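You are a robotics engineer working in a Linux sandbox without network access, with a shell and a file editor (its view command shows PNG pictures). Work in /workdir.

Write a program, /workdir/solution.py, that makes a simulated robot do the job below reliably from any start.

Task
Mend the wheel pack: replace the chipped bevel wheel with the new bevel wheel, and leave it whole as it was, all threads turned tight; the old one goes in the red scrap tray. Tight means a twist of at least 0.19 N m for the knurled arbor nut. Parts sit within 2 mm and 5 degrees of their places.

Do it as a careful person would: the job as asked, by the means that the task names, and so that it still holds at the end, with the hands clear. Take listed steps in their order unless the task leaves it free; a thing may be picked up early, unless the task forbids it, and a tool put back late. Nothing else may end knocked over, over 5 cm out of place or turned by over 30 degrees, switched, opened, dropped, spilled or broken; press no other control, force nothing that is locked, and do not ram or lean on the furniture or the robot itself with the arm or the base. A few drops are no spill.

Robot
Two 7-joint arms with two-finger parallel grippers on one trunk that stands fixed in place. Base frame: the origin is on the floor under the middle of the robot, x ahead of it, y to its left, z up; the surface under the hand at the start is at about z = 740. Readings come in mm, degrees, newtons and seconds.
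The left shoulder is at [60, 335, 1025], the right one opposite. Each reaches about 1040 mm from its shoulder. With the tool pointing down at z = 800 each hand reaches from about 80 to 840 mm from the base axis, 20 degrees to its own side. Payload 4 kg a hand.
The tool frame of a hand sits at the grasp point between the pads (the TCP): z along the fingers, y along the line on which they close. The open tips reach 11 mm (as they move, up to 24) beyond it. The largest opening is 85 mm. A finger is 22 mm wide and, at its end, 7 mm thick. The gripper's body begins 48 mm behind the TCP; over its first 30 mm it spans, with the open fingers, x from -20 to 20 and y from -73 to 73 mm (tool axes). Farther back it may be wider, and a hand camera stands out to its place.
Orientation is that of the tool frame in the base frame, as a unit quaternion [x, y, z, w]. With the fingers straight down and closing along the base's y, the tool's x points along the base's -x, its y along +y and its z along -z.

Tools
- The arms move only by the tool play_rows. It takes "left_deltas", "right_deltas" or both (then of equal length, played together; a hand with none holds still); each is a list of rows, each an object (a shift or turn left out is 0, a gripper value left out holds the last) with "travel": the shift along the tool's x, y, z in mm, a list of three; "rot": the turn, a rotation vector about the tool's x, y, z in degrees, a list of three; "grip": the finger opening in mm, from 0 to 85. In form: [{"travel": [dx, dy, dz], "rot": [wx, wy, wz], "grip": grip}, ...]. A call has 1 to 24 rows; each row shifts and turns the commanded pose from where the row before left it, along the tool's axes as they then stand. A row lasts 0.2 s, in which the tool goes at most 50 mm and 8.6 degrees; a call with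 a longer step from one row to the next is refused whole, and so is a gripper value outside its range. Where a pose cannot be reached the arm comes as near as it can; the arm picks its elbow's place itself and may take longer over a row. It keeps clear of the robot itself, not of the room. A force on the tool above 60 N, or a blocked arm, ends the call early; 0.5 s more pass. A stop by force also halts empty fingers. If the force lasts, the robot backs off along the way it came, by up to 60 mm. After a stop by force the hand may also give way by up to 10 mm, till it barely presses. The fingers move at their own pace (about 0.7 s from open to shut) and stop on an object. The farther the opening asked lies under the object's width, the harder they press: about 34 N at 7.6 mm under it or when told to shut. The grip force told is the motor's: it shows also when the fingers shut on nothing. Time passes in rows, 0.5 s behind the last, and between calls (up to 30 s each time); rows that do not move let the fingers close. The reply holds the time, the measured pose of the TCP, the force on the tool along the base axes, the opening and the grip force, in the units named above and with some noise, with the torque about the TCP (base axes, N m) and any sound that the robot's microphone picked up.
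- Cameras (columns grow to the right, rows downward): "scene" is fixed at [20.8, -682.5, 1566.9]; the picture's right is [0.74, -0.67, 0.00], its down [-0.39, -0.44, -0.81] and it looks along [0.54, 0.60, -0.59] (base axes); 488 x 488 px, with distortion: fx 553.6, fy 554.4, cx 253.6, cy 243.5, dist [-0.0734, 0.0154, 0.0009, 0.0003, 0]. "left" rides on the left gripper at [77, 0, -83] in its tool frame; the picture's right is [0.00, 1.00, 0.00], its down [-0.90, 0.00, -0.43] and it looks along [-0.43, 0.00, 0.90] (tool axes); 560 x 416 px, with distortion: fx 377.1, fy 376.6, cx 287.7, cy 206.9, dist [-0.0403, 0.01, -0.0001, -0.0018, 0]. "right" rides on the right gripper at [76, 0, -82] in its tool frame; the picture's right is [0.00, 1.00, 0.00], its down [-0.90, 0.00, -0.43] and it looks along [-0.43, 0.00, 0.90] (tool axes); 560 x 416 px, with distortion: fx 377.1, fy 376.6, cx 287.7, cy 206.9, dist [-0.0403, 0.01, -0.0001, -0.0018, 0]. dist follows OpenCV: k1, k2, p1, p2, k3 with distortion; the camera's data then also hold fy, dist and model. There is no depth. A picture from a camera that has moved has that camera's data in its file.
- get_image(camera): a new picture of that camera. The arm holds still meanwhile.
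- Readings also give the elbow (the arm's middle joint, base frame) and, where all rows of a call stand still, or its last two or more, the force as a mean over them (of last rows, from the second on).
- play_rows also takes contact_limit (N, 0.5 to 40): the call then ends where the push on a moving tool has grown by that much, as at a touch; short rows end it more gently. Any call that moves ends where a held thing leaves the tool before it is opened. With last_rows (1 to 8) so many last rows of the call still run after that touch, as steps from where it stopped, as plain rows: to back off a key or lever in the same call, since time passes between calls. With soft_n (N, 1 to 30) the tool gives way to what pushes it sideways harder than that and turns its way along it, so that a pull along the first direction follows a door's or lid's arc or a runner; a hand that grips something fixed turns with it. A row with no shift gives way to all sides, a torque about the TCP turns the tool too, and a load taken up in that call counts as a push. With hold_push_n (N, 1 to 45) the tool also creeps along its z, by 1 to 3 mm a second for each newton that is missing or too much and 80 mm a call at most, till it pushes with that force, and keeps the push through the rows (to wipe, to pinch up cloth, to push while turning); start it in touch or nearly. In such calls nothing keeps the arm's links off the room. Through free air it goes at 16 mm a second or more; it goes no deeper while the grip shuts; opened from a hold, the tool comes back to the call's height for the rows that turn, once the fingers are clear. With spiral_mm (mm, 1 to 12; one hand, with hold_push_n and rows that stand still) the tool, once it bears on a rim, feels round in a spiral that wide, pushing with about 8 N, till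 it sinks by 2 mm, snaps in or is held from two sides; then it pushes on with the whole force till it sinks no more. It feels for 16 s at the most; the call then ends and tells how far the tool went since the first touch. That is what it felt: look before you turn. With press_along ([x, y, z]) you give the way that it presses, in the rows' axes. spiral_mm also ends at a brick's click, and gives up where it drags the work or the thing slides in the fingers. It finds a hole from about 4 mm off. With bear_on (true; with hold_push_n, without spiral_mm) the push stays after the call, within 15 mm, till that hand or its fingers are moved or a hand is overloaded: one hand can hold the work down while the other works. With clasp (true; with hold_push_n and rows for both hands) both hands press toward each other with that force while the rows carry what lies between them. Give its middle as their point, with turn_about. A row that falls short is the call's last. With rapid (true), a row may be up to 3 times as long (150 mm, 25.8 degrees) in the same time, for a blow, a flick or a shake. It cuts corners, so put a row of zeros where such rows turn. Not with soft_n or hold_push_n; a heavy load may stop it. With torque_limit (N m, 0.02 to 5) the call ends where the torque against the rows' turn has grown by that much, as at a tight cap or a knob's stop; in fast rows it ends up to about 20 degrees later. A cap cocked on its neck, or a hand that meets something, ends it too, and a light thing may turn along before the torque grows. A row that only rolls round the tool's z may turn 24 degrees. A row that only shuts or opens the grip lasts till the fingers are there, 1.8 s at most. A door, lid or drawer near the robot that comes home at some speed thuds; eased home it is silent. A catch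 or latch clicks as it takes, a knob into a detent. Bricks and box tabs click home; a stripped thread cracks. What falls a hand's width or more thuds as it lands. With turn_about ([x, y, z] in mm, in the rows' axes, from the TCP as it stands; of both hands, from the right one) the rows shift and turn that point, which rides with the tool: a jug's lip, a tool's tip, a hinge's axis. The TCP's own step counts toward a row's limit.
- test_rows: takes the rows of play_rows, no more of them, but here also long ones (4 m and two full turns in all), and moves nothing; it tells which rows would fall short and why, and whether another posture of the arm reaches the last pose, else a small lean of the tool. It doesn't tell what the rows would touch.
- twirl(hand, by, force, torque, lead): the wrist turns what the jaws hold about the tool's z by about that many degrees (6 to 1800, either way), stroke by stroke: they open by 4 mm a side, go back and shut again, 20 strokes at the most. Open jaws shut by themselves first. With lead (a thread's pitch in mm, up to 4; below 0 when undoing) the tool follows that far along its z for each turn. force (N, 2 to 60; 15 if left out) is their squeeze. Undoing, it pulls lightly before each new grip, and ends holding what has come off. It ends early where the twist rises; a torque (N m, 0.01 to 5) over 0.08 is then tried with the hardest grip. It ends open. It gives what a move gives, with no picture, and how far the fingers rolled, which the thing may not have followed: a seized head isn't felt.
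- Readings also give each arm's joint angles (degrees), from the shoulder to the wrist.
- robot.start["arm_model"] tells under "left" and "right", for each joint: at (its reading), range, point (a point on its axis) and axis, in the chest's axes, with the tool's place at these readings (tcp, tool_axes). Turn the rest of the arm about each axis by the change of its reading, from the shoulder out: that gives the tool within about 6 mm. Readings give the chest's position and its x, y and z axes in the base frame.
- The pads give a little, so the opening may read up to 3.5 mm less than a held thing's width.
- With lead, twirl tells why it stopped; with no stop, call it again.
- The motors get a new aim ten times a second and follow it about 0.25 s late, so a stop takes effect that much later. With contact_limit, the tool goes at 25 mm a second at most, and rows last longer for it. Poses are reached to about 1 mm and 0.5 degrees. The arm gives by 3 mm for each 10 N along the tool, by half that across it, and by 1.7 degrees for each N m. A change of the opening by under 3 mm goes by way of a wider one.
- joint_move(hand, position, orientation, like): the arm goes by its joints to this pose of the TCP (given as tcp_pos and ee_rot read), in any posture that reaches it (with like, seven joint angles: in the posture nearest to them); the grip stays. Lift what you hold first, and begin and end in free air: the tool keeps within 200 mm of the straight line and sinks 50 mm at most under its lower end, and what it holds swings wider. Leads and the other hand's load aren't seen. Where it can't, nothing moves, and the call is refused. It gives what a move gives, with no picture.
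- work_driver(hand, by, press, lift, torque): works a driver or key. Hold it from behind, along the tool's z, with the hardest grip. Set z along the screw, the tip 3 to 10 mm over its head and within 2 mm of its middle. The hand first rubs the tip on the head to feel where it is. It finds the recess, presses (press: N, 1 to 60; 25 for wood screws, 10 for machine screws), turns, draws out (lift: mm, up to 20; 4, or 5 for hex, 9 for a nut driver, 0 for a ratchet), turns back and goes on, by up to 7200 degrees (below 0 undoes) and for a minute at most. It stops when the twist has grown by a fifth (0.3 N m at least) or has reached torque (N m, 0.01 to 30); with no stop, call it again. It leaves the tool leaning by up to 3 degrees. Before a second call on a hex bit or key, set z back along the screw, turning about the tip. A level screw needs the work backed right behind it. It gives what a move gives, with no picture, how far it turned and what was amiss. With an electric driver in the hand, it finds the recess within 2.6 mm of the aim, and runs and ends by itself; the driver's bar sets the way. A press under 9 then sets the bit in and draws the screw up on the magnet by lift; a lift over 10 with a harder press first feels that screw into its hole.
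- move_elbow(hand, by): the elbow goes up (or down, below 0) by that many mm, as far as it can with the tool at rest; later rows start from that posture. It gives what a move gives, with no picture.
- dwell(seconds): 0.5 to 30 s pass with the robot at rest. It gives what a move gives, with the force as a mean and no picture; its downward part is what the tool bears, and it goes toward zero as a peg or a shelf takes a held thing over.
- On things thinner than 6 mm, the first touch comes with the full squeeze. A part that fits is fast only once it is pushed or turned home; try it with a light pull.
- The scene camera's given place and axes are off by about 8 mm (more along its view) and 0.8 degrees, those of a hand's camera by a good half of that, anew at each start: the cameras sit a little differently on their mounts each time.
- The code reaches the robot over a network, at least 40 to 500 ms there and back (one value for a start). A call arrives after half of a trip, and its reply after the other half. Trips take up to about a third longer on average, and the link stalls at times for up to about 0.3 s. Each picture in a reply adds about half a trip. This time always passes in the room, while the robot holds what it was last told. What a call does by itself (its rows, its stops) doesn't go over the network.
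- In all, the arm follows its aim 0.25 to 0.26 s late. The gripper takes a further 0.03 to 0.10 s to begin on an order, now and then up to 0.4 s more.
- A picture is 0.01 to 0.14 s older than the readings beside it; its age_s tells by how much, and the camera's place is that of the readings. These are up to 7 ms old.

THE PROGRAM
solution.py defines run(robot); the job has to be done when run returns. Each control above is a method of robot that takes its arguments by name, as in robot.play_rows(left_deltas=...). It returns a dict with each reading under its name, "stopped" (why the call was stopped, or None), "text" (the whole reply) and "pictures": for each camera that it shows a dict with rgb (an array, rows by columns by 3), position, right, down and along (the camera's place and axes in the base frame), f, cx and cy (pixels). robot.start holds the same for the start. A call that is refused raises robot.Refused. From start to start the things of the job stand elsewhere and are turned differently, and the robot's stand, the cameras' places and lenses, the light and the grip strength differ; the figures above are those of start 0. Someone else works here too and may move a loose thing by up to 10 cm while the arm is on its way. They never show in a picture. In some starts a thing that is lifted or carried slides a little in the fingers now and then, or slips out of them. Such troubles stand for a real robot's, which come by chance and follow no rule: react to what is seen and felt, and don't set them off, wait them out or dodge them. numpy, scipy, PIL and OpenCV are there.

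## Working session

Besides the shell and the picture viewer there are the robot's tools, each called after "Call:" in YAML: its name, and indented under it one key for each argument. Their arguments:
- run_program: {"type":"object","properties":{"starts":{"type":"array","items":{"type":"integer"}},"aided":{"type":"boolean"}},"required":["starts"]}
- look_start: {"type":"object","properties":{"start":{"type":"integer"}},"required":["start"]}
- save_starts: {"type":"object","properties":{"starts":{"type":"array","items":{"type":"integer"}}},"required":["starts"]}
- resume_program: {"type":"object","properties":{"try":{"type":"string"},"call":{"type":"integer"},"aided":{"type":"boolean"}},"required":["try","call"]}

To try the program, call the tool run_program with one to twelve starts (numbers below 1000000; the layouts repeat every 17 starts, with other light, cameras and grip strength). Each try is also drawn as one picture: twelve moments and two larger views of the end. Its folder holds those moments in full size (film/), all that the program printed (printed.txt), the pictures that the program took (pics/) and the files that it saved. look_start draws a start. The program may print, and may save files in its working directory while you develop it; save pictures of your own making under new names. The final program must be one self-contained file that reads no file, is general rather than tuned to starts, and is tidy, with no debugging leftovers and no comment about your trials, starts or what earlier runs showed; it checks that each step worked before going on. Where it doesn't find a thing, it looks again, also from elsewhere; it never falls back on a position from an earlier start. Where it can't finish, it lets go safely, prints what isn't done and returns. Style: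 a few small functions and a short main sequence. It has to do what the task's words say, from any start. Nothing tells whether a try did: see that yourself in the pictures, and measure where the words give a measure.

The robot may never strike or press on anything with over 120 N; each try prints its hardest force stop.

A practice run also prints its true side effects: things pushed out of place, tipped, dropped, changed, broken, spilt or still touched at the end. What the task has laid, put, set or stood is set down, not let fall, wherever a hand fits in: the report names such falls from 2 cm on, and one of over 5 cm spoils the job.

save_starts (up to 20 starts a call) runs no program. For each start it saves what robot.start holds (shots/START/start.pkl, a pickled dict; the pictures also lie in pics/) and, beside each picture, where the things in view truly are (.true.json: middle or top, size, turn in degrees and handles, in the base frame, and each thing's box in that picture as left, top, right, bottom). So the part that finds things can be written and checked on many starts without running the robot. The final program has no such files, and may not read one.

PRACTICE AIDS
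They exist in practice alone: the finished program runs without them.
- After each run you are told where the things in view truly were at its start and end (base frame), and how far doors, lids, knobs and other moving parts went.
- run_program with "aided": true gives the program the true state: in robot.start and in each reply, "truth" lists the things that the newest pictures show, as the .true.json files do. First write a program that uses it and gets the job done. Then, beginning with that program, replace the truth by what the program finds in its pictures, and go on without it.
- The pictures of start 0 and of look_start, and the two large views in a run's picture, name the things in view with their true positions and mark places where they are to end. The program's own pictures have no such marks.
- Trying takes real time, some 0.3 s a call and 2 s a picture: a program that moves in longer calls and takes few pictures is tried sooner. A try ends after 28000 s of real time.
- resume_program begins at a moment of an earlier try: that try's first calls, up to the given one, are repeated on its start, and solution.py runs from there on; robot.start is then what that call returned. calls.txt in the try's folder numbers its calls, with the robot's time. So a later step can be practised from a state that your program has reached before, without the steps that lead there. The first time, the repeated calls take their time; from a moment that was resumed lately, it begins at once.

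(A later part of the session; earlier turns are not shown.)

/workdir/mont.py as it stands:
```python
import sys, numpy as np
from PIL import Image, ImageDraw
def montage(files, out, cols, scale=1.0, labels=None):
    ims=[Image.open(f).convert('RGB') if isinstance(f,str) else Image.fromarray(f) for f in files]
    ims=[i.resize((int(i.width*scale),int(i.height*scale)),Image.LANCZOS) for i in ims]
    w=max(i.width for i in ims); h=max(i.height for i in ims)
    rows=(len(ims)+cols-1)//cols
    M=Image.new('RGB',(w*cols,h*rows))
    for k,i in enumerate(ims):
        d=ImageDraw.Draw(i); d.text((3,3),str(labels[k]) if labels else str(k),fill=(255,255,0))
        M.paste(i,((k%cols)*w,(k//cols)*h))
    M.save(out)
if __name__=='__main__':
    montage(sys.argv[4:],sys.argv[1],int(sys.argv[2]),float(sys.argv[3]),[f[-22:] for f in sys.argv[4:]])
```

View /workdir/view/a.png

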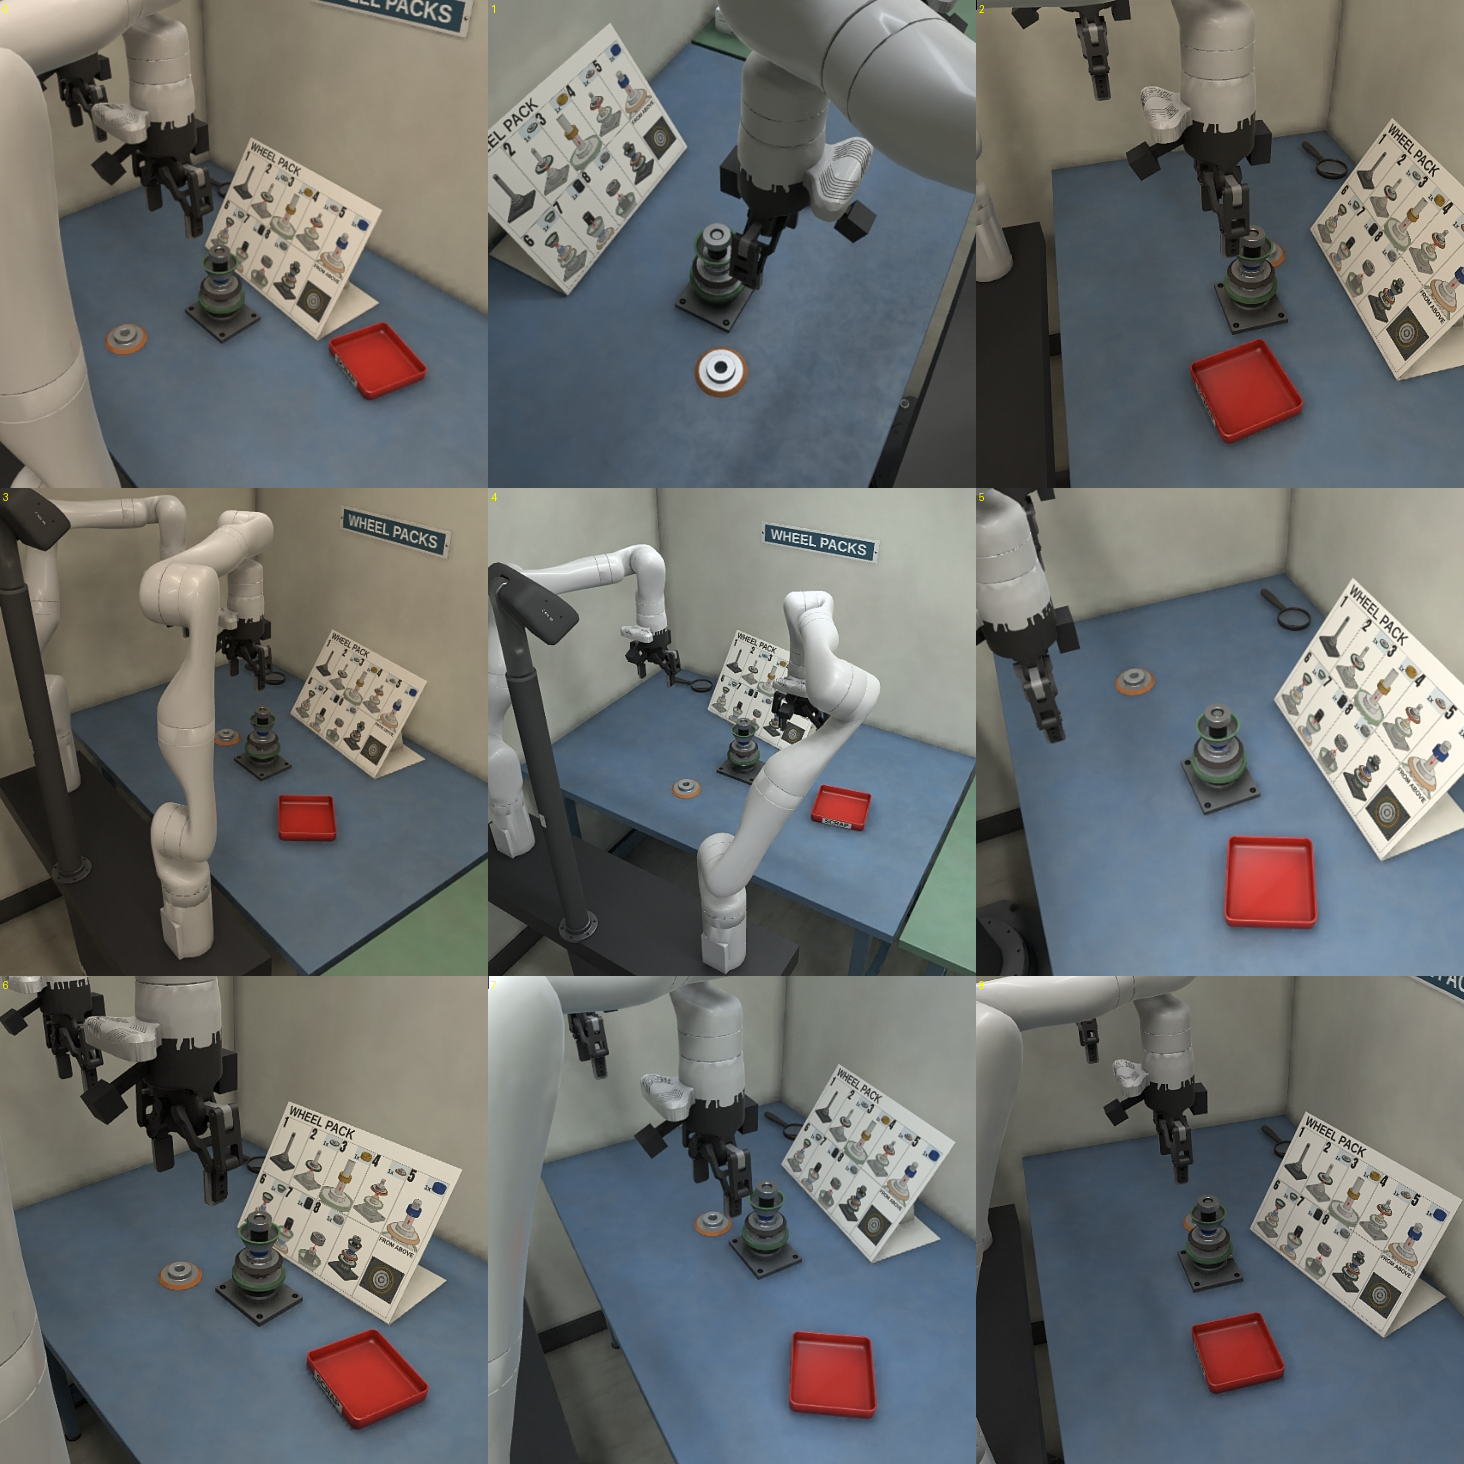

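View /workdir/view/b.png

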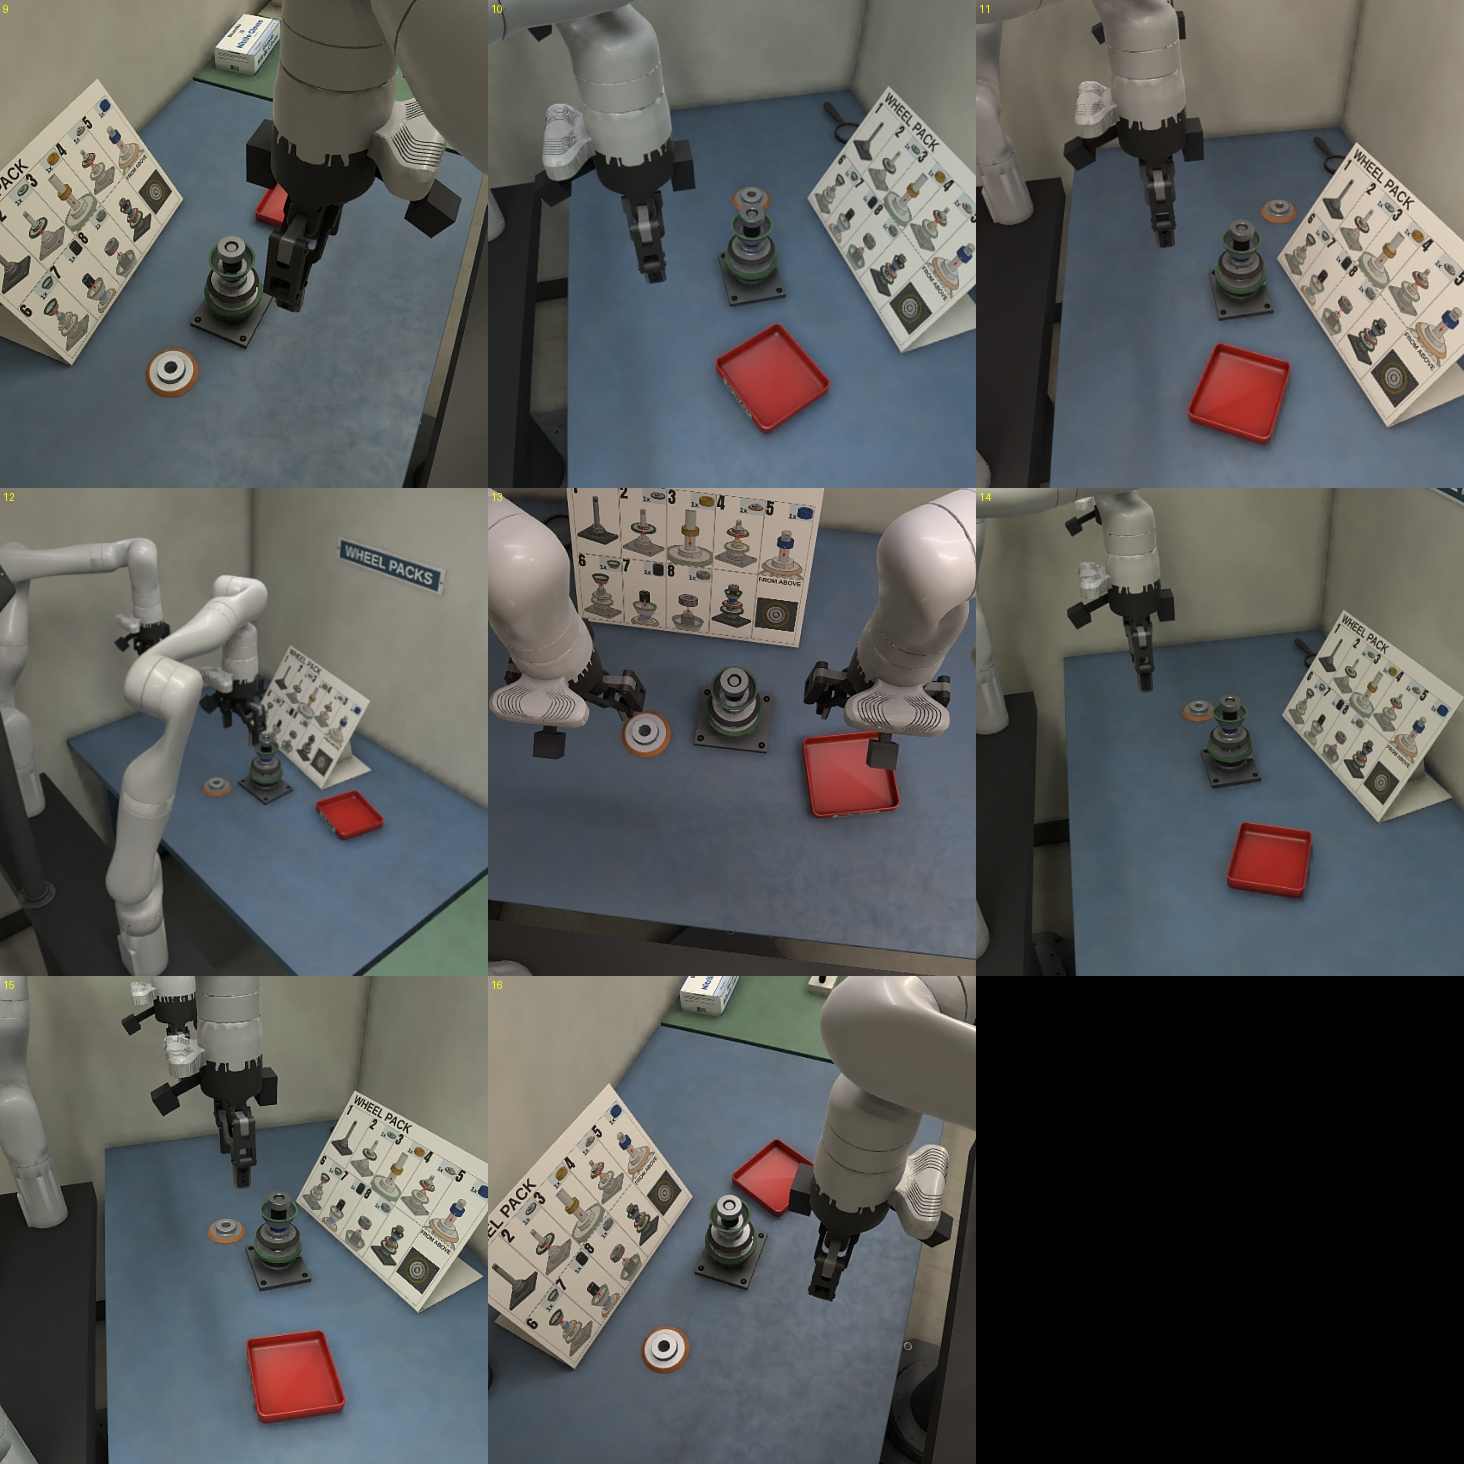

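```bash
cd /workdir; cat > lib0.py <<'E'
import numpy as np, cv2, pickle, time
from scipy.spatial.transform import Rotation as Rot

DOWN = Rot.from_quat([0, 1, 0, 0])

def pose_of(yaw=0.0, tilt=0.0):
    """yaw about base z; tilt>0 leans the fingers forward (away from the camera side)."""
    return Rot.from_euler('z', yaw, degrees=True) * Rot.from_euler('y', -tilt, degrees=True) * DOWN

class Arm:
    def __init__(self, robot, side):
        self.robot, self.side = robot, side
        self.take(robot.start)
        self.p, self.R = self.pos.copy(), self.rot
    def take(self, r):
        s = self.side
        self.last = r
        self.pos = np.array(r[s + '_tcp_pos'], float)
        self.rot = Rot.from_quat(r[s + '_ee_rot'])
        self.force = np.array(r[s + '_force'], float)
        self.torque = np.array(r[s + '_ft_torque'], float)
        self.opening = r[s + '_opening']
        self.squeeze = r[s + '_grasp_force']
        return r
    def rows_to(self, p, R, step=45.0, turn=8.0, n=None):
        p = np.array(p, float)
        rv = (self.R.inv() * R).as_rotvec()
        if n is None:
            n = int(max(1, np.ceil(np.linalg.norm(p - self.p) / step), np.ceil(np.degrees(np.linalg.norm(rv)) / turn)))
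        d = (p - self.p) / n
        rows = []
        for k in range(n):
            Rk = self.R * Rot.from_rotvec(rv * k / n)
            rows.append({'travel': Rk.inv().apply(d).tolist(), 'rot': np.degrees(rv / n).tolist()})
        return rows
    def play(self, rows, **kw):
        return self.take(self.robot.play_rows(**{self.side + '_deltas': rows}, **kw))
    def move(self, p, R=None, grip=None, step=45.0, turn=8.0, **kw):
        R = self.R if R is None else R
        rows = self.rows_to(p, R, step, turn)
        if grip is not None:
            rows[0]['grip'] = grip
        for i in range(0, len(rows), 24):
            r = self.play(rows[i:i + 24], **kw)
            if r['stopped']:
                self.p, self.R = self.pos.copy(), self.rot
                return r
        self.p, self.R = np.array(p, float), R
        return r
    def grip(self, w):
        return self.play([{'grip': w}])
    def look(self):
        return self.take(self.robot.get_image(camera=self.side))['pictures'][self.side]
    def say(self, tag=''):
        print(tag, self.side, 't', self.last['t'], 'pos', self.pos, 'err', np.round(self.pos - self.p, 1),
              'rerr', np.round(np.degrees((self.rot * self.R.inv()).as_rotvec()), 2), 'F', self.force, 'T', self.torque,
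              'open', self.opening, 'sq', self.squeeze, 'stop', self.last['stopped'], 'q', self.last[self.side + '_joint angles'])

def truth(r):
    t = r.get('truth')
    if isinstance(t, dict): t = t.get('things', t)
    return {o['name']: o for o in t}
E
cat > ex1.py <<'E'
def run(robot):
    print(robot.start.get('truth'))
    print([a for a in dir(robot) if not a.startswith('__')])
    L = Arm(robot, 'left'); Rr = Arm(robot, 'right')
    c = np.array([555., 28., 0])
    r = L.move([c[0], c[1], 1000], pose_of(0, 0)); L.say(); print(r['text']); print(list(r), list(r['pictures']))
    r = robot.get_image(camera='left'); print(r['text'])
    L.move([c[0], c[1], 950], pose_of(0, 0)); L.say(); L.look()
    L.move([c[0]-50, c[1], 960], pose_of(0, 20)); L.say(); L.look()
    L.move([c[0]-90, c[1], 900], pose_of(0, 45)); L.say(); L.look()
    L.move([c[0]-100, c[1], 900], pose_of(0, 60)); L.say(); L.look()
    L.move([c[0]-100, c[1], 1000], pose_of(0, 30)); L.say(); L.look()
    L.move([c[0]+50, c[1], 1000], pose_of(0, 30)); L.say(); L.look()
    L.move([359, 107, 1000], pose_of(0, 0)); L.say(); L.look()
    L.move([359, 107, 800], pose_of(0, 0)); L.say(); L.look()
    L.move([359+20, 107, 800], pose_of(-60, 30)); L.say(); L.look()
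E
cat lib0.py ex1.py > solution.py
```

```text
(no output)
```

Call:
run_program:
  starts: [0]
  aided: true

```text
start 0: the program crashed; ended at 5 s after 4 calls; force stops 0; side effects: none; picture: runs/002_start0/film.png
truly, at the start (base frame, mm): flute wheel middle [555.0, 28.0, 804.0], turned -90.0 degrees; bevel wheel middle [359.0, 107.0, 750.0], turned -114.0 degrees; middle spacer middle [555.0, 28.0, 854.0], turned -90.0 degrees; cup wheel middle [555.0, 28.0, 876.0], turned -90.0 degrees; long spacer middle [555.0, 28.0, 886.0], turned -90.0 degrees; knurled arbor nut middle [555.0, 28.0, 911.0], turned -90.0 degrees; chipped bevel wheel middle [555.0, 28.0, 836.0], turned -90.0 degrees; red scrap tray inside top [694.0, -284.0, 744.0], turned 72.0 degrees
truly, at the end (base frame, mm): flute wheel middle [555.0, 28.0, 804.0], turned -90.0 degrees; bevel wheel middle [359.0, 107.0, 750.0], turned -114.0 degrees; middle spacer middle [555.0, 28.0, 854.0], turned -90.0 degrees; cup wheel middle [555.0, 28.0, 876.0], turned -90.0 degrees; long spacer middle [555.0, 28.0, 886.0], turned -90.0 degrees; knurled arbor nut middle [555.0, 28.0, 911.0], turned -90.0 degrees; chipped bevel wheel middle [555.0, 28.0, 836.0], turned -90.0 degrees; red scrap tray inside top [694.0, -284.0, 744.0], turned 72.0 degrees; leaflet middle [763.0, 41.0, 873.0], turned -94.0 degrees; red scrap tray middle [694.0, -284.0, 754.0], turned -108.0 degrees
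'size': [88.0, 86.0, 20.0], 'yaw': -90.0, 'tilt': 0, 'foot_top_z': [826.0, 846.0]}, {'name': 'red scrap tray inside', 'top': [694.0, -284.0, 744.0], 'size': [140.0, 130.0], 'yaw': 72.0}]
['Refused', '_answer', '_n', 'start']
 left t 2.8 pos [ 552.4   28.6 1001.4] err [-2.6  0.6  1.4] rerr [0. 0. 0.] F [ 0.1  0.1 -0.2] T [ 0.01  0.   -0.01] open 85.4 sq 0.2 stop None q [20.5, 41.4, -24.4, 57.5, 16.0, 84.0, 138.9]
t: 2.8
left_tcp_pos: [552.4, 28.6, 1001.4]
left_ee_rot: [0.0, 1.0, 0.0, 0.0]
left_force: [0.1, 0.1, -0.2]
left_ft_torque: [0.01, 0.0, -0.01]
left_opening: 85.4
left_grasp_force: 0.2
left_joint angles: [20.5, 41.4, -24.4, 57.5, 16.0, 84.0, 138.9]
left_elbow: [321.2, 238.3, 1341.8]
right_tcp_pos: [343.6, -152.8, 1180.1]
right_ee_rot: [0.0, 1.0, 0.0, 0.0]
right_force: [0.2, 0.4, -0.7]
right_ft_torque: [0.0, -0.01, 0.01]
right_opening: 85.1
right_grasp_force: 0.0
right_joint angles: [31.5, 3.2, -0.3, 78.7, 0.0, 98.1, 148.3]
right_elbow: [83.2, -324.2, 1443.6]
left joints allow a turn about the tool's z of: [40.0, -350.0]
chest position: [0.2, -0.1, 1024.6]
chest axes: [[1.0, 0.0, 0.0], [0.0, 1.0, 0.0], [0.0, 0.0, 1.0]]
['stopped', 'text', 't', 'left_tcp_pos', 'left_ee_rot', 'left_force', 'left_ft_torque', 'left_opening', 'left_grasp_force', 'left_joint angles', 'left_elbow', 'right_tcp_pos', 'right_ee_rot', 'right_force', 'right_ft_torque', 'right_opening', 'right_grasp_force', 'right_joint angles', 'right_elbow', "left joints allow a turn about the tool's z of", 'chest position', 'chest axes', 'truth', 'pictures'] []
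taken
 left t 4.8 pos [553.5  27.2 949.2] err [-1.5 -0.8 -0.8] rerr [0. 0. 0.] F [-0.5 -0.2 -0.3] T [ 0.01  0.01 -0.01] open 85.4 sq 0.1 stop None q [20.0, 43.4, -24.2, 63.8, 16.9, 76.1, 137.7]
Traceback (most recent call last):
  File "solution.py", line 70, in run
    L.move([c[0], c[1], 950], pose_of(0, 0)); L.say(); L.look()
                                                       ~~~~~~^^
  File "solution.py", line 53, in look
    return self.take(self.robot.get_image(camera=self.side))['pictures'][self.side]
           ~~~~~~~~~^^^^^^^^^^^^^^^^^^^^^^^^^^^^^^^^^^^^^^^^
  File "solution.py", line 18, in take
    self.pos = np.array(r[s + '_tcp_pos'], float)
                        ~^^^^^^^^^^^^^^^^
KeyError: 'left_tcp_pos'
```

```bash
cd /workdir; sed -i "s/return self.take(self.robot.get_image(camera=self.side))\['pictures'\]\[self.side\]/return self.robot.get_image(camera=self.side)['pictures'][self.side]/" lib0.py
cat > ex1.py <<'E'
def run(robot):
    L = Arm(robot, 'left'); Rr = Arm(robot, 'right')
    c = np.array([555., 28., 0])
    r = L.move([c[0], c[1], 1000], pose_of(0, 0)); L.say()
    L.take(robot.dwell(seconds=0.5)); L.say('dwell')
    L.take(robot.dwell(seconds=2)); L.say('dwell')
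    L.play([{}]); L.say('still')
    r = robot.get_image(camera='left'); print(list(r), {k:v for k,v in r['pictures']['left'].items() if k!='rgb'})
    L.move([c[0], c[1], 950], pose_of(0, 0)); L.say(); L.look()
    L.play([{}]); L.say('still')
    L.move([c[0]-50, c[1], 960], pose_of(0, 20)); L.say(); L.look()
    L.play([{}]); L.say('still')
    L.move([c[0]-90, c[1], 900], pose_of(0, 45)); L.say(); L.look()
    L.play([{}]); L.say('still')
    L.move([c[0]-100, c[1], 900], pose_of(0, 60)); L.say(); L.look()
    L.move([c[0]-100, c[1], 1000], pose_of(0, 30)); L.say(); L.look()
    L.move([c[0]+50, c[1], 1000], pose_of(0, 30)); L.say(); L.look()
    L.move([359, 107, 1000], pose_of(0, 0)); L.say(); L.look()
    L.move([359, 107, 800], pose_of(0, 0)); L.say(); L.look()
    L.move([359, 107+20, 800], pose_of(-60, 30)); L.say(); L.look()
E
cat lib0.py ex1.py > solution.py; ls -R runs; cat runs/002_start0/calls.txt
```

```text
runs:
002_start0

runs/002_start0:
calls.txt
film
film.png
pics
printed.txt
solution.py

runs/002_start0/film:
00_0s.png
01_0s.png
02_0s.png
03_0s.png
04_0s.png
05_0s.png
06_5s.png
07_5s.png
08_5s.png
09_5s.png
10_5s.png
11_5s.png

runs/002_start0/pics:
000_left.json
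000_left.png
000_right.json
000_right.png
000_scene.json
000_scene.png
002_left.json
002_left.png
004_left.json
004_left.png
1 2.8 s play_rows
2 3.0 s get_image
3 4.8 s play_rows
4 4.9 s get_image
```

Call:
run_program:
  starts: [0]
  aided: true

```text
start 0: the program ran to its end; ended at 32 s after 26 calls; force stops 0; side effects: none; picture: runs/003_start0/film.png
truly, at the start (base frame, mm): flute wheel middle [555.0, 28.0, 804.0], turned -90.0 degrees; bevel wheel middle [359.0, 107.0, 750.0], turned -114.0 degrees; middle spacer middle [555.0, 28.0, 854.0], turned -90.0 degrees; cup wheel middle [555.0, 28.0, 876.0], turned -90.0 degrees; long spacer middle [555.0, 28.0, 886.0], turned -90.0 degrees; knurled arbor nut middle [555.0, 28.0, 911.0], turned -90.0 degrees; chipped bevel wheel middle [555.0, 28.0, 836.0], turned -90.0 degrees; red scrap tray inside top [694.0, -284.0, 744.0], turned 72.0 degrees
truly, at the end (base frame, mm): flute wheel middle [555.0, 28.0, 804.0], turned -90.0 degrees; bevel wheel middle [359.0, 107.0, 750.0], turned -114.0 degrees; middle spacer middle [555.0, 28.0, 854.0], turned -90.0 degrees; cup wheel middle [555.0, 28.0, 876.0], turned -90.0 degrees; long spacer middle [555.0, 28.0, 886.0], turned -90.0 degrees; knurled arbor nut middle [555.0, 28.0, 911.0], turned -90.0 degrees; chipped bevel wheel middle [555.0, 28.0, 836.0], turned -90.0 degrees; red scrap tray inside top [694.0, -284.0, 744.0], turned 72.0 degrees; leaflet middle [763.0, 41.0, 873.0], turned -94.0 degrees
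.7, 'cy': 206.9, 'fy': 376.6, 'dist': array([-0.0403,  0.01  , -0.0001, -0.0018,  0.    ]), 'model': 'radial', 'age_s': 0.045}
 left t 7.8 pos [553.2  27.8 951. ] err [-1.8 -0.2  1. ] rerr [0.   0.   0.11] F [ 0.2 -0.5  0.2] T [ 0.04 -0.05 -0.03] open 85.4 sq 0.1 stop None q [19.9, 43.2, -24.2, 63.7, 16.8, 76.3, 137.7]
still left t 8.9 pos [553.   27.6 951. ] err [-2.  -0.4  1. ] rerr [0. 0. 0.] F [ 0.4 -0.3  0.8] T [ 0.01  0.   -0.01] open 85.4 sq 0.0 stop None q [20.0, 43.2, -24.3, 63.8, 16.8, 76.3, 137.7]
 left t 10.3 pos [504.2  27.8 961.2] err [-0.8 -0.2  1.2] rerr [-0.15 -0.04  0.21] F [ 0.2 -0.7  0.4] T [ 0.01 -0.01 -0.01] open 85.4 sq 0.0 stop None q [28.5, 26.7, -19.1, 93.5, 29.7, 50.1, 117.9]
still left t 11.3 pos [504.   27.4 960.9] err [-1.  -0.6  0.9] rerr [-0.06  0.08  0.34] F [ 0.5 -0.3 -0.6] T [ 0.    0.02 -0.01] open 85.4 sq 0.1 stop None q [28.6, 26.8, -19.2, 93.4, 29.6, 50.2, 117.9]
 left t 13.3 pos [464.   28.9 900.2] err [-1.   0.9  0.2] rerr [ 0.02 -0.18  0.26] F [-0.4  0.6 -0.1] T [ 0.01  0.02 -0.01] open 85.4 sq 0.0 stop None q [80.8, 30.9, 30.5, 123.1, 82.3, 22.0, 45.6]
still left t 14.4 pos [463.8  28.5 900. ] err [-1.2  0.5  0. ] rerr [ 0.02 -0.13  0.26] F [ 0.1  0.7 -0.9] T [0.   0.   0.01] open 85.4 sq 0.0 stop None q [80.8, 30.9, 30.4, 123.1, 82.3, 22.1, 45.7]
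 left t 16.5 pos [454.4  28.4 899.9] err [-0.6  0.4 -0.1] rerr [ 0.06 -0.1  -0.1 ] F [-0.5 -0.7  0.3] T [-0.06  0.    0.04] open 85.4 sq 0.1 stop None q [85.1, 38.8, 24.4, 130.1, 106.5, 41.3, 9.6]
 left t 20.0 pos [456.2  31.1 998.7] err [ 1.2  3.1 -1.3] rerr [ 0.11 -0.02  0.03] F [ 0.1 -0.1 -0.5] T [ 0.01 -0.02  0.  ] open 85.4 sq 0.1 stop None q [51.4, 15.9, 0.6, 105.3, 33.7, 44.0, 107.7]
 left t 22.4 pos [ 604.6   28.3 1000. ] err [-0.4  0.3  0. ] rerr [ 0.14 -0.13 -0.08] F [-0.5  0.1 -0.5] T [ 0.    0.01 -0.01] open 85.4 sq 0.0 stop None q [36.3, 29.1, -2.1, 84.3, 27.1, 45.3, 126.5]
 left t 25.2 pos [359.3 108.2 999.5] err [ 0.3  1.2 -0.5] rerr [ 0.   -0.23 -0.11] F [ 0.7  0.5 -0.1] T [-0.02  0.    0.01] open 85.4 sq 0.0 stop None q [26.6, 12.2, -12.0, 102.1, 2.9, 65.9, 140.6]
 left t 27.2 pos [358.8 105.  798.7] err [-0.2 -2.  -1.3] rerr [ 0.11 -0.23 -0.11] F [ 0.4  0.  -0.4] T [-0.03 -0.04 -0.01] open 85.4 sq 0.1 stop None q [31.5, 32.1, -7.4, 119.1, 8.4, 29.2, 135.0]
 left t 32.0 pos [359.8 126.8 800. ] err [ 0.8 -0.2  0. ] rerr [-0.07 -0.21  0.01] F [ 0.5  0.  -0.1] T [-0.04 -0.01 -0.01] open 85.4 sq 0.0 stop None q [-24.0, 51.6, -61.6, 144.9, 132.4, 31.6, 93.1]
```

```bash
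cd /workdir; head -6 runs/003_start0/printed.txt; ls runs/003_start0/pics; python3 mont.py view/a.png 3 1 $(ls runs/003_start0/pics/*left.png | tail -n +3)
```

```text
 left t 2.0 pos [ 552.    27.  1000.2] err [-3.  -1.   0.2] rerr [0.11 0.11 0.  ] F [0.2 0.1 0.1] T [ 0.01  0.01 -0.01] open 85.4 sq 0.2 stop None q [20.8, 41.7, -24.4, 57.3, 16.0, 84.2, 138.8]
dwell left t 3.1 pos [ 551.9   27.7 1000.2] err [-3.1 -0.3  0.2] rerr [0. 0. 0.] F [-0.1 -0.5  1. ] T [-0.02 -0.01 -0.01] open 85.4 sq 0.0 stop None q [20.6, 41.4, -24.4, 57.7, 16.0, 83.7, 138.8]
dwell left t 5.8 pos [ 552.    27.7 1000.2] err [-3.  -0.3  0.2] rerr [0. 0. 0.] F [ 0.3 -0.4  0. ] T [-0.01 -0.02 -0.04] open 85.4 sq 0.1 stop None q [20.6, 41.4, -24.4, 57.7, 16.0, 83.7, 138.8]
still left t 6.6 pos [ 552.    27.7 1000.2] err [-3.  -0.3  0.2] rerr [0. 0. 0.] F [-0.6  0.   0.1] T [0.05 0.   0.04] open 85.4 sq 0.0 stop None q [20.6, 41.4, -24.4, 57.7, 16.0, 83.7, 138.8]
['stopped', 'text', 'taken', 'truth', 'pictures'] {'position': array([ 475.3,   27.9, 1082.9]), 'right': array([-9.e-04,  1.e+00, -2.e-04]), 'down': array([0.9028, 0.001 , 0.43  ]), 'along': array([ 4.300e-01,  2.000e-04, -9.028e-01]), 'f': 377.1, 'cx': 287.7, 'cy': 206.9, 'fy': 376.6, 'dist': array([-0.0403,  0.01  , -0.0001, -0.0018,  0.    ]), 'model': 'radial', 'age_s': 0.045}
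 left t 7.8 pos [553.2  27.8 951. ] err [-1.8 -0.2  1. ] rerr [0.   0.   0.11] F [ 0.2 -0.5  0.2] T [ 0.04 -0.05 -0.03] open 85.4 sq 0.1 stop None q [19.9, 43.2, -24.2, 63.7, 16.8, 76.3, 137.7]
000_left.json
000_left.png
000_right.json
000_right.png
000_scene.json
000_scene.png
006_left.json
006_left.png
008_left.json
008_left.png
011_left.json
011_left.png
015_left.json
015_left.png
019_left.json
019_left.png
021_left.json
021_left.png
024_left.json
024_left.png
026_left.json
026_left.png
028_left.json
028_left.png
031_left.json
031_left.png
```

View /workdir/view/a.png

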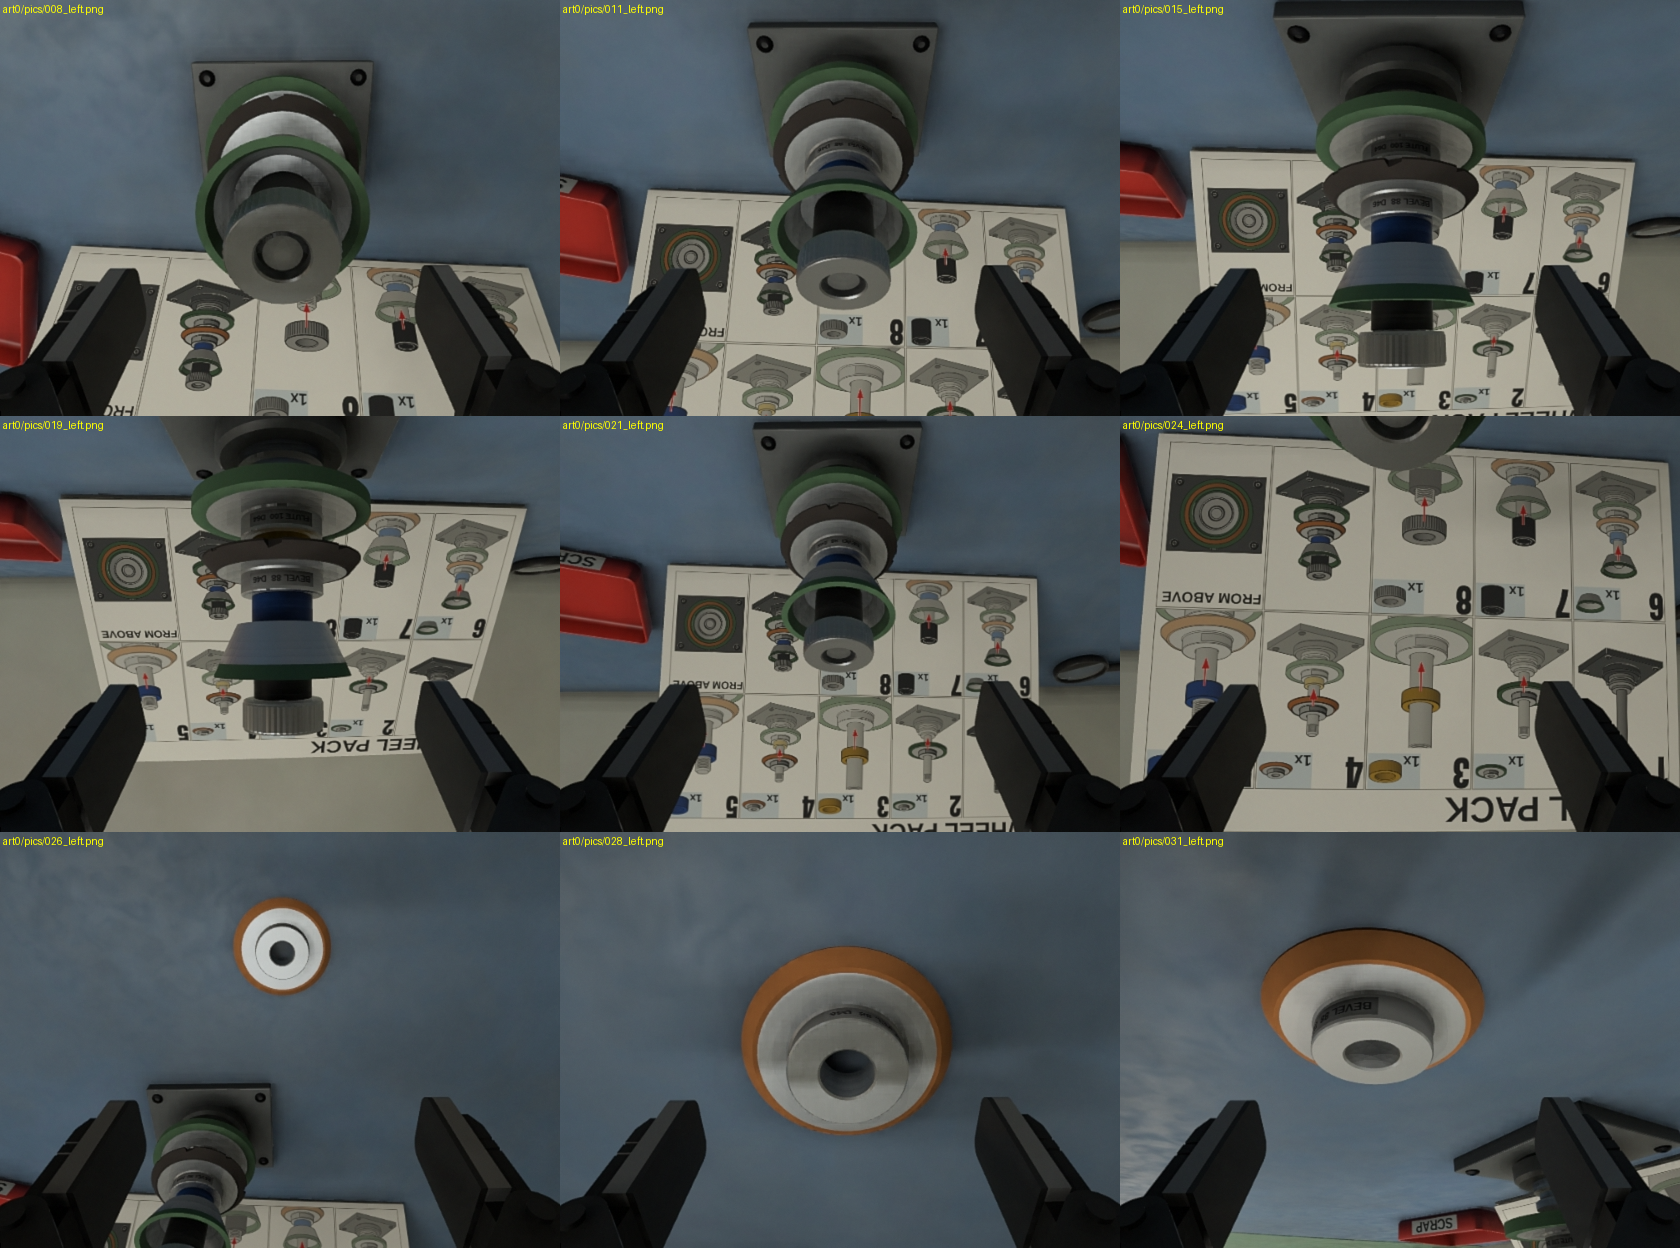

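```bash
cd /workdir; cat > geo.py <<'E'
import json, numpy as np, cv2
from PIL import Image
def load(f):
    j=json.load(open(f.replace('.png','.json'))); j={k:(np.array(v) if isinstance(v,list) else v) for k,v in j.items()}
    j['rgb']=np.array(Image.open(f).convert('RGB')); return j
def K(c): return np.array([[c['f'],0,c['cx']],[0,c['fy'],c['cy']],[0,0,1.]])
def Rc(c): return np.array([c['right'],c['down'],c['along']])
def proj(c,P):
    q=(np.atleast_2d(P)-c['position'])@Rc(c).T
    return cv2.projectPoints(q.astype(float),np.zeros(3),np.zeros(3),K(c),np.array(c['dist'],float))[0][:,0]
def ray(c,uv):
    n=cv2.undistortPoints(np.array(uv,float).reshape(-1,1,2),K(c),np.array(c['dist'],float))[:,0]
    return np.c_[n,np.ones(len(n))]@Rc(c)
def onplane(c,uv,z):
    d=ray(c,uv); return c['position']+d*((z-c['position'][2])/d[:,2])[:,None]
def circ(cx,cy,z,r,n=90):
    a=np.linspace(0,2*np.pi,n); return np.c_[cx+r*np.cos(a),cy+r*np.sin(a),np.full(n,z)]
E
python3 -c "
from geo import *
c=load('runs/003_start0/pics/019_left.png')
# rectify onto the vertical plane x=555
ys=np.arange(90,-35,-0.15); zs=np.arange(935,770,-0.15)
Y,Z=np.meshgrid(ys,zs); P=np.c_[np.full(Y.size,555.),Y.ravel(),Z.ravel()]
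uv=proj(c,P).reshape(Y.shape+(2,)).astype(np.float32)
im=cv2.remap(c['rgb'],uv[...,0],uv[...,1],cv2.INTER_CUBIC)
im=np.clip(im*1.5,0,255).astype(np.uint8)
for z in range(780,935,10):
    r=int((935-z)/0.15); cv2.line(im,(0,r),(30,r),(255,255,0),1); cv2.putText(im,str(z),(32,r+4),0,0.4,(255,255,0))
for y in range(-30,90,10):
    r=int((90-y)/0.15); cv2.line(im,(r,0),(r,30),(255,255,0),1); cv2.putText(im,str(y),(r-8,42),0,0.4,(255,255,0))
Image.fromarray(im).save('view/a.png'); print(c['position'])
"
```

```text
[344.1  28.6 874.4]
```

View /workdir/view/a.png

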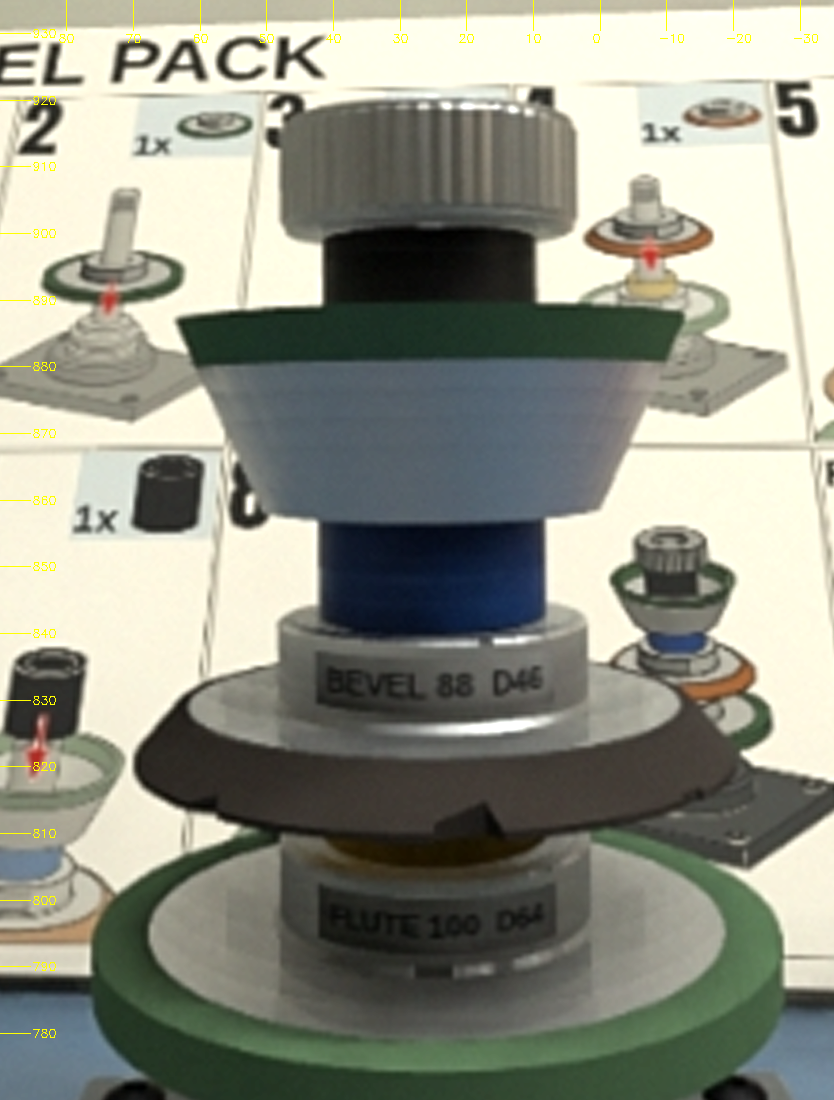

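```bash
cd /workdir; cat >> lib0.py <<'E'

def servo(A, p, R=None, tol=0.3, n=4, verbose=False):
    p = np.array(p, float)
    R = A.R if R is None else R
    A.move(p, R)
    for k in range(n):
        e = p - A.pos
        if verbose: print('   servo', np.round(e, 2), np.round(np.degrees((A.rot * R.inv()).as_rotvec()), 2))
        if np.linalg.norm(e) < tol: break
        A.move(A.p + e, R)

def show(r, names=None):
    for n, o in truth(r).items():
        if names is None or n in names: print('    ', n, o.get('centre'), o.get('yaw'), o.get('tilt'))
def brief(r):
    keep = [l for l in r['text'].split('\n') if not l.startswith(('left_', 'right_', 'chest', 't:'))]
    print('    text:', keep)
E
cat > ex2.py <<'E'
def run(robot):
    L = Arm(robot, 'left')
    c = np.array([555., 28., 0])
    Z = np.array([0, 0, 1.])
    L.move(c + Z * 1000, pose_of(0, 0))
    servo(L, c + Z * 960, verbose=True)
    L.grip(60)
    servo(L, c + Z * 927, verbose=True); L.say(); L.look()
    L.grip(36); L.say('grip'); 
    L.take(robot.dwell(seconds=1)); L.say('dwell'); L.look()
    r = L.take(robot.twirl(hand='left', by=-1800, force=30, torque=1.0, lead=-2.0)); L.say('twirl'); brief(r); print(list(r))
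    r = robot.get_image(camera='left'); show(r)
    r = robot.get_image(camera='scene'); show(r)
E
cat lib0.py ex2.py > solution.py
```

```text
(no output)
```

Call:
run_program:
  starts: [0]
  aided: true

```text
start 0: the program ran to its end; ended at 82 s after 19 calls; force stops 0; side effects: none; picture: runs/004_start0/film.png
truly, at the start (base frame, mm): flute wheel middle [555.0, 28.0, 804.0], turned -90.0 degrees; bevel wheel middle [359.0, 107.0, 750.0], turned -114.0 degrees; middle spacer middle [555.0, 28.0, 854.0], turned -90.0 degrees; cup wheel middle [555.0, 28.0, 876.0], turned -90.0 degrees; long spacer middle [555.0, 28.0, 886.0], turned -90.0 degrees; knurled arbor nut middle [555.0, 28.0, 911.0], turned -90.0 degrees; chipped bevel wheel middle [555.0, 28.0, 836.0], turned -90.0 degrees; red scrap tray inside top [694.0, -284.0, 744.0], turned 72.0 degrees
truly, at the end (base frame, mm): flute wheel middle [555.0, 28.0, 804.0], turned -90.0 degrees; bevel wheel middle [359.0, 107.0, 750.0], turned -114.0 degrees; middle spacer middle [555.0, 28.0, 854.0], turned -90.0 degrees; cup wheel middle [555.0, 28.0, 876.0], turned -90.0 degrees; long spacer middle [555.0, 28.0, 886.0], turned -90.0 degrees; knurled arbor nut middle [555.0, 28.0, 914.0], turned 40.0 degrees; chipped bevel wheel middle [555.0, 28.0, 836.0], turned -90.0 degrees; red scrap tray inside top [694.0, -284.0, 744.0], turned 72.0 degrees; leaflet middle [763.0, 41.0, 873.0], turned -94.0 degrees; red scrap tray middle [694.0, -284.0, 754.0], turned -108.0 degrees
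5 1.4 1.9] [0. 0. 0.]
   servo [-0.1 -0.4 -0.4] [0.   0.   0.11]
   servo [-0.8  0.2 -0.6] [0. 0. 0.]
   servo [-0.1 -0.3 -0.2] [0. 0. 0.]
   servo [-1.5 -0.4 -1.1] [0. 0. 0.]
   servo [1.  1.  1.7] [0. 0. 0.]
   servo [-0.5 -0.6 -0.6] [0.   0.   0.11]
   servo [0.4 0.1 0.5] [0. 0. 0.]
 left t 12.9 pos [554.7  28.  926.6] err [ 0.3 -0.1 -0.9] rerr [0. 0. 0.] F [ 0.2  0.8 -0.7] T [-0.03  0.03  0.01] open 60.3 sq 0.1 stop None q [19.7, 44.5, -24.1, 66.0, 17.4, 72.9, 137.3]
grip left t 14.7 pos [554.7  28.3 926.8] err [ 0.3  0.2 -0.7] rerr [0.11 0.   0.  ] F [-0.4 -0.3  0.1] T [ 0.   -0.03  0.  ] open 42.8 sq 26.7 stop None q [19.7, 44.5, -24.1, 65.9, 17.5, 73.0, 137.3]
dwell left t 16.3 pos [554.7  28.3 926.8] err [ 0.3  0.2 -0.7] rerr [0.11 0.   0.  ] F [ 0.2 -0.5  0. ] T [ 0.02 -0.01  0.  ] open 42.8 sq 26.5 stop None q [19.7, 44.5, -24.1, 65.9, 17.5, 73.0, 137.3]
twirl left t 81.8 pos [555.   28.1 931.1] err [0.6 0.  3.6] rerr [  0.     0.12 -49.9 ] F [-0.4 -0.4 -0.9] T [ 0.03 -0.01 -0.01] open 64.6 sq 0.1 stop None q [48.6, 44.8, 36.2, 67.0, -25.3, 75.9, -144.7]
    text: ['fingers rolled: -850.0', 'strokes: 5']
['stopped', 'text', 't', 'left_tcp_pos', 'left_ee_rot', 'left_force', 'left_mean force', 'left_ft_torque', 'left_opening', 'left_grasp_force', 'left_joint angles', 'left_elbow', 'right_tcp_pos', 'right_ee_rot', 'right_force', 'right_mean force', 'right_ft_torque', 'right_opening', 'right_grasp_force', 'right_joint angles', 'right_elbow', 'chest position', 'chest axes', 'fingers rolled', 'strokes', 'truth', 'pictures']
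     flute wheel [555.0, 28.0, 804.0] -90.0 0
     bevel wheel [359.0, 107.0, 750.0] -114.0 0
     middle spacer [555.0, 28.0, 854.0] -90.0 0
     cup wheel [555.0, 28.0, 876.0] -90.0 0
     long spacer [555.0, 28.0, 886.0] -90.0 0
     knurled arbor nut [555.0, 28.0, 914.0] 40.0 0
     chipped bevel wheel [555.0, 28.0, 836.0] -90.0 0
     red scrap tray inside None 72.0 None
     leaflet [763.0, 41.0, 873.0] -94.0 0
     red scrap tray [694.0, -284.0, 754.0] -108.0 0
     flute wheel [555.0, 28.0, 804.0] -90.0 0
     bevel wheel [359.0, 107.0, 750.0] -114.0 0
     middle spacer [555.0, 28.0, 854.0] -90.0 0
     cup wheel [555.0, 28.0, 876.0] -90.0 0
     long spacer [555.0, 28.0, 886.0] -90.0 0
     knurled arbor nut [555.0, 28.0, 914.0] 40.0 0
     chipped bevel wheel [555.0, 28.0, 836.0] -90.0 0
     red scrap tray inside None 72.0 None
     leaflet [763.0, 41.0, 873.0] -94.0 0
     red scrap tray [694.0, -284.0, 754.0] -108.0 0
```

```bash
cd /workdir; cat runs/004_start0/calls.txt | tail -5; cat > ex3.py <<'E'
def run(robot):
    L = Arm(robot, 'left')
    for k in range(5):
        r = L.take(robot.twirl(hand='left', by=-1800, force=30, torque=1.0, lead=-1.5)); L.say('twirl'); brief(r)
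        r = robot.get_image(camera='left'); show(r, ['knurled arbor nut'])
        if L.squeeze > 5: break
    L.p, L.R = L.pos.copy(), L.rot
    L.move(L.p + [0, 0, 40], step=10); L.say()
    r = robot.get_image(camera='left'); show(r, ['knurled arbor nut'])
    L.move(L.p, pose_of(0, 0)); L.say()
    r = robot.get_image(camera='left'); show(r, ['knurled arbor nut'])
E
cat lib0.py ex3.py > solution.py
```

```text
15 16.3 s dwell
16 16.5 s get_image
17 81.8 s twirl
18 82.0 s get_image
19 82.2 s get_image
```

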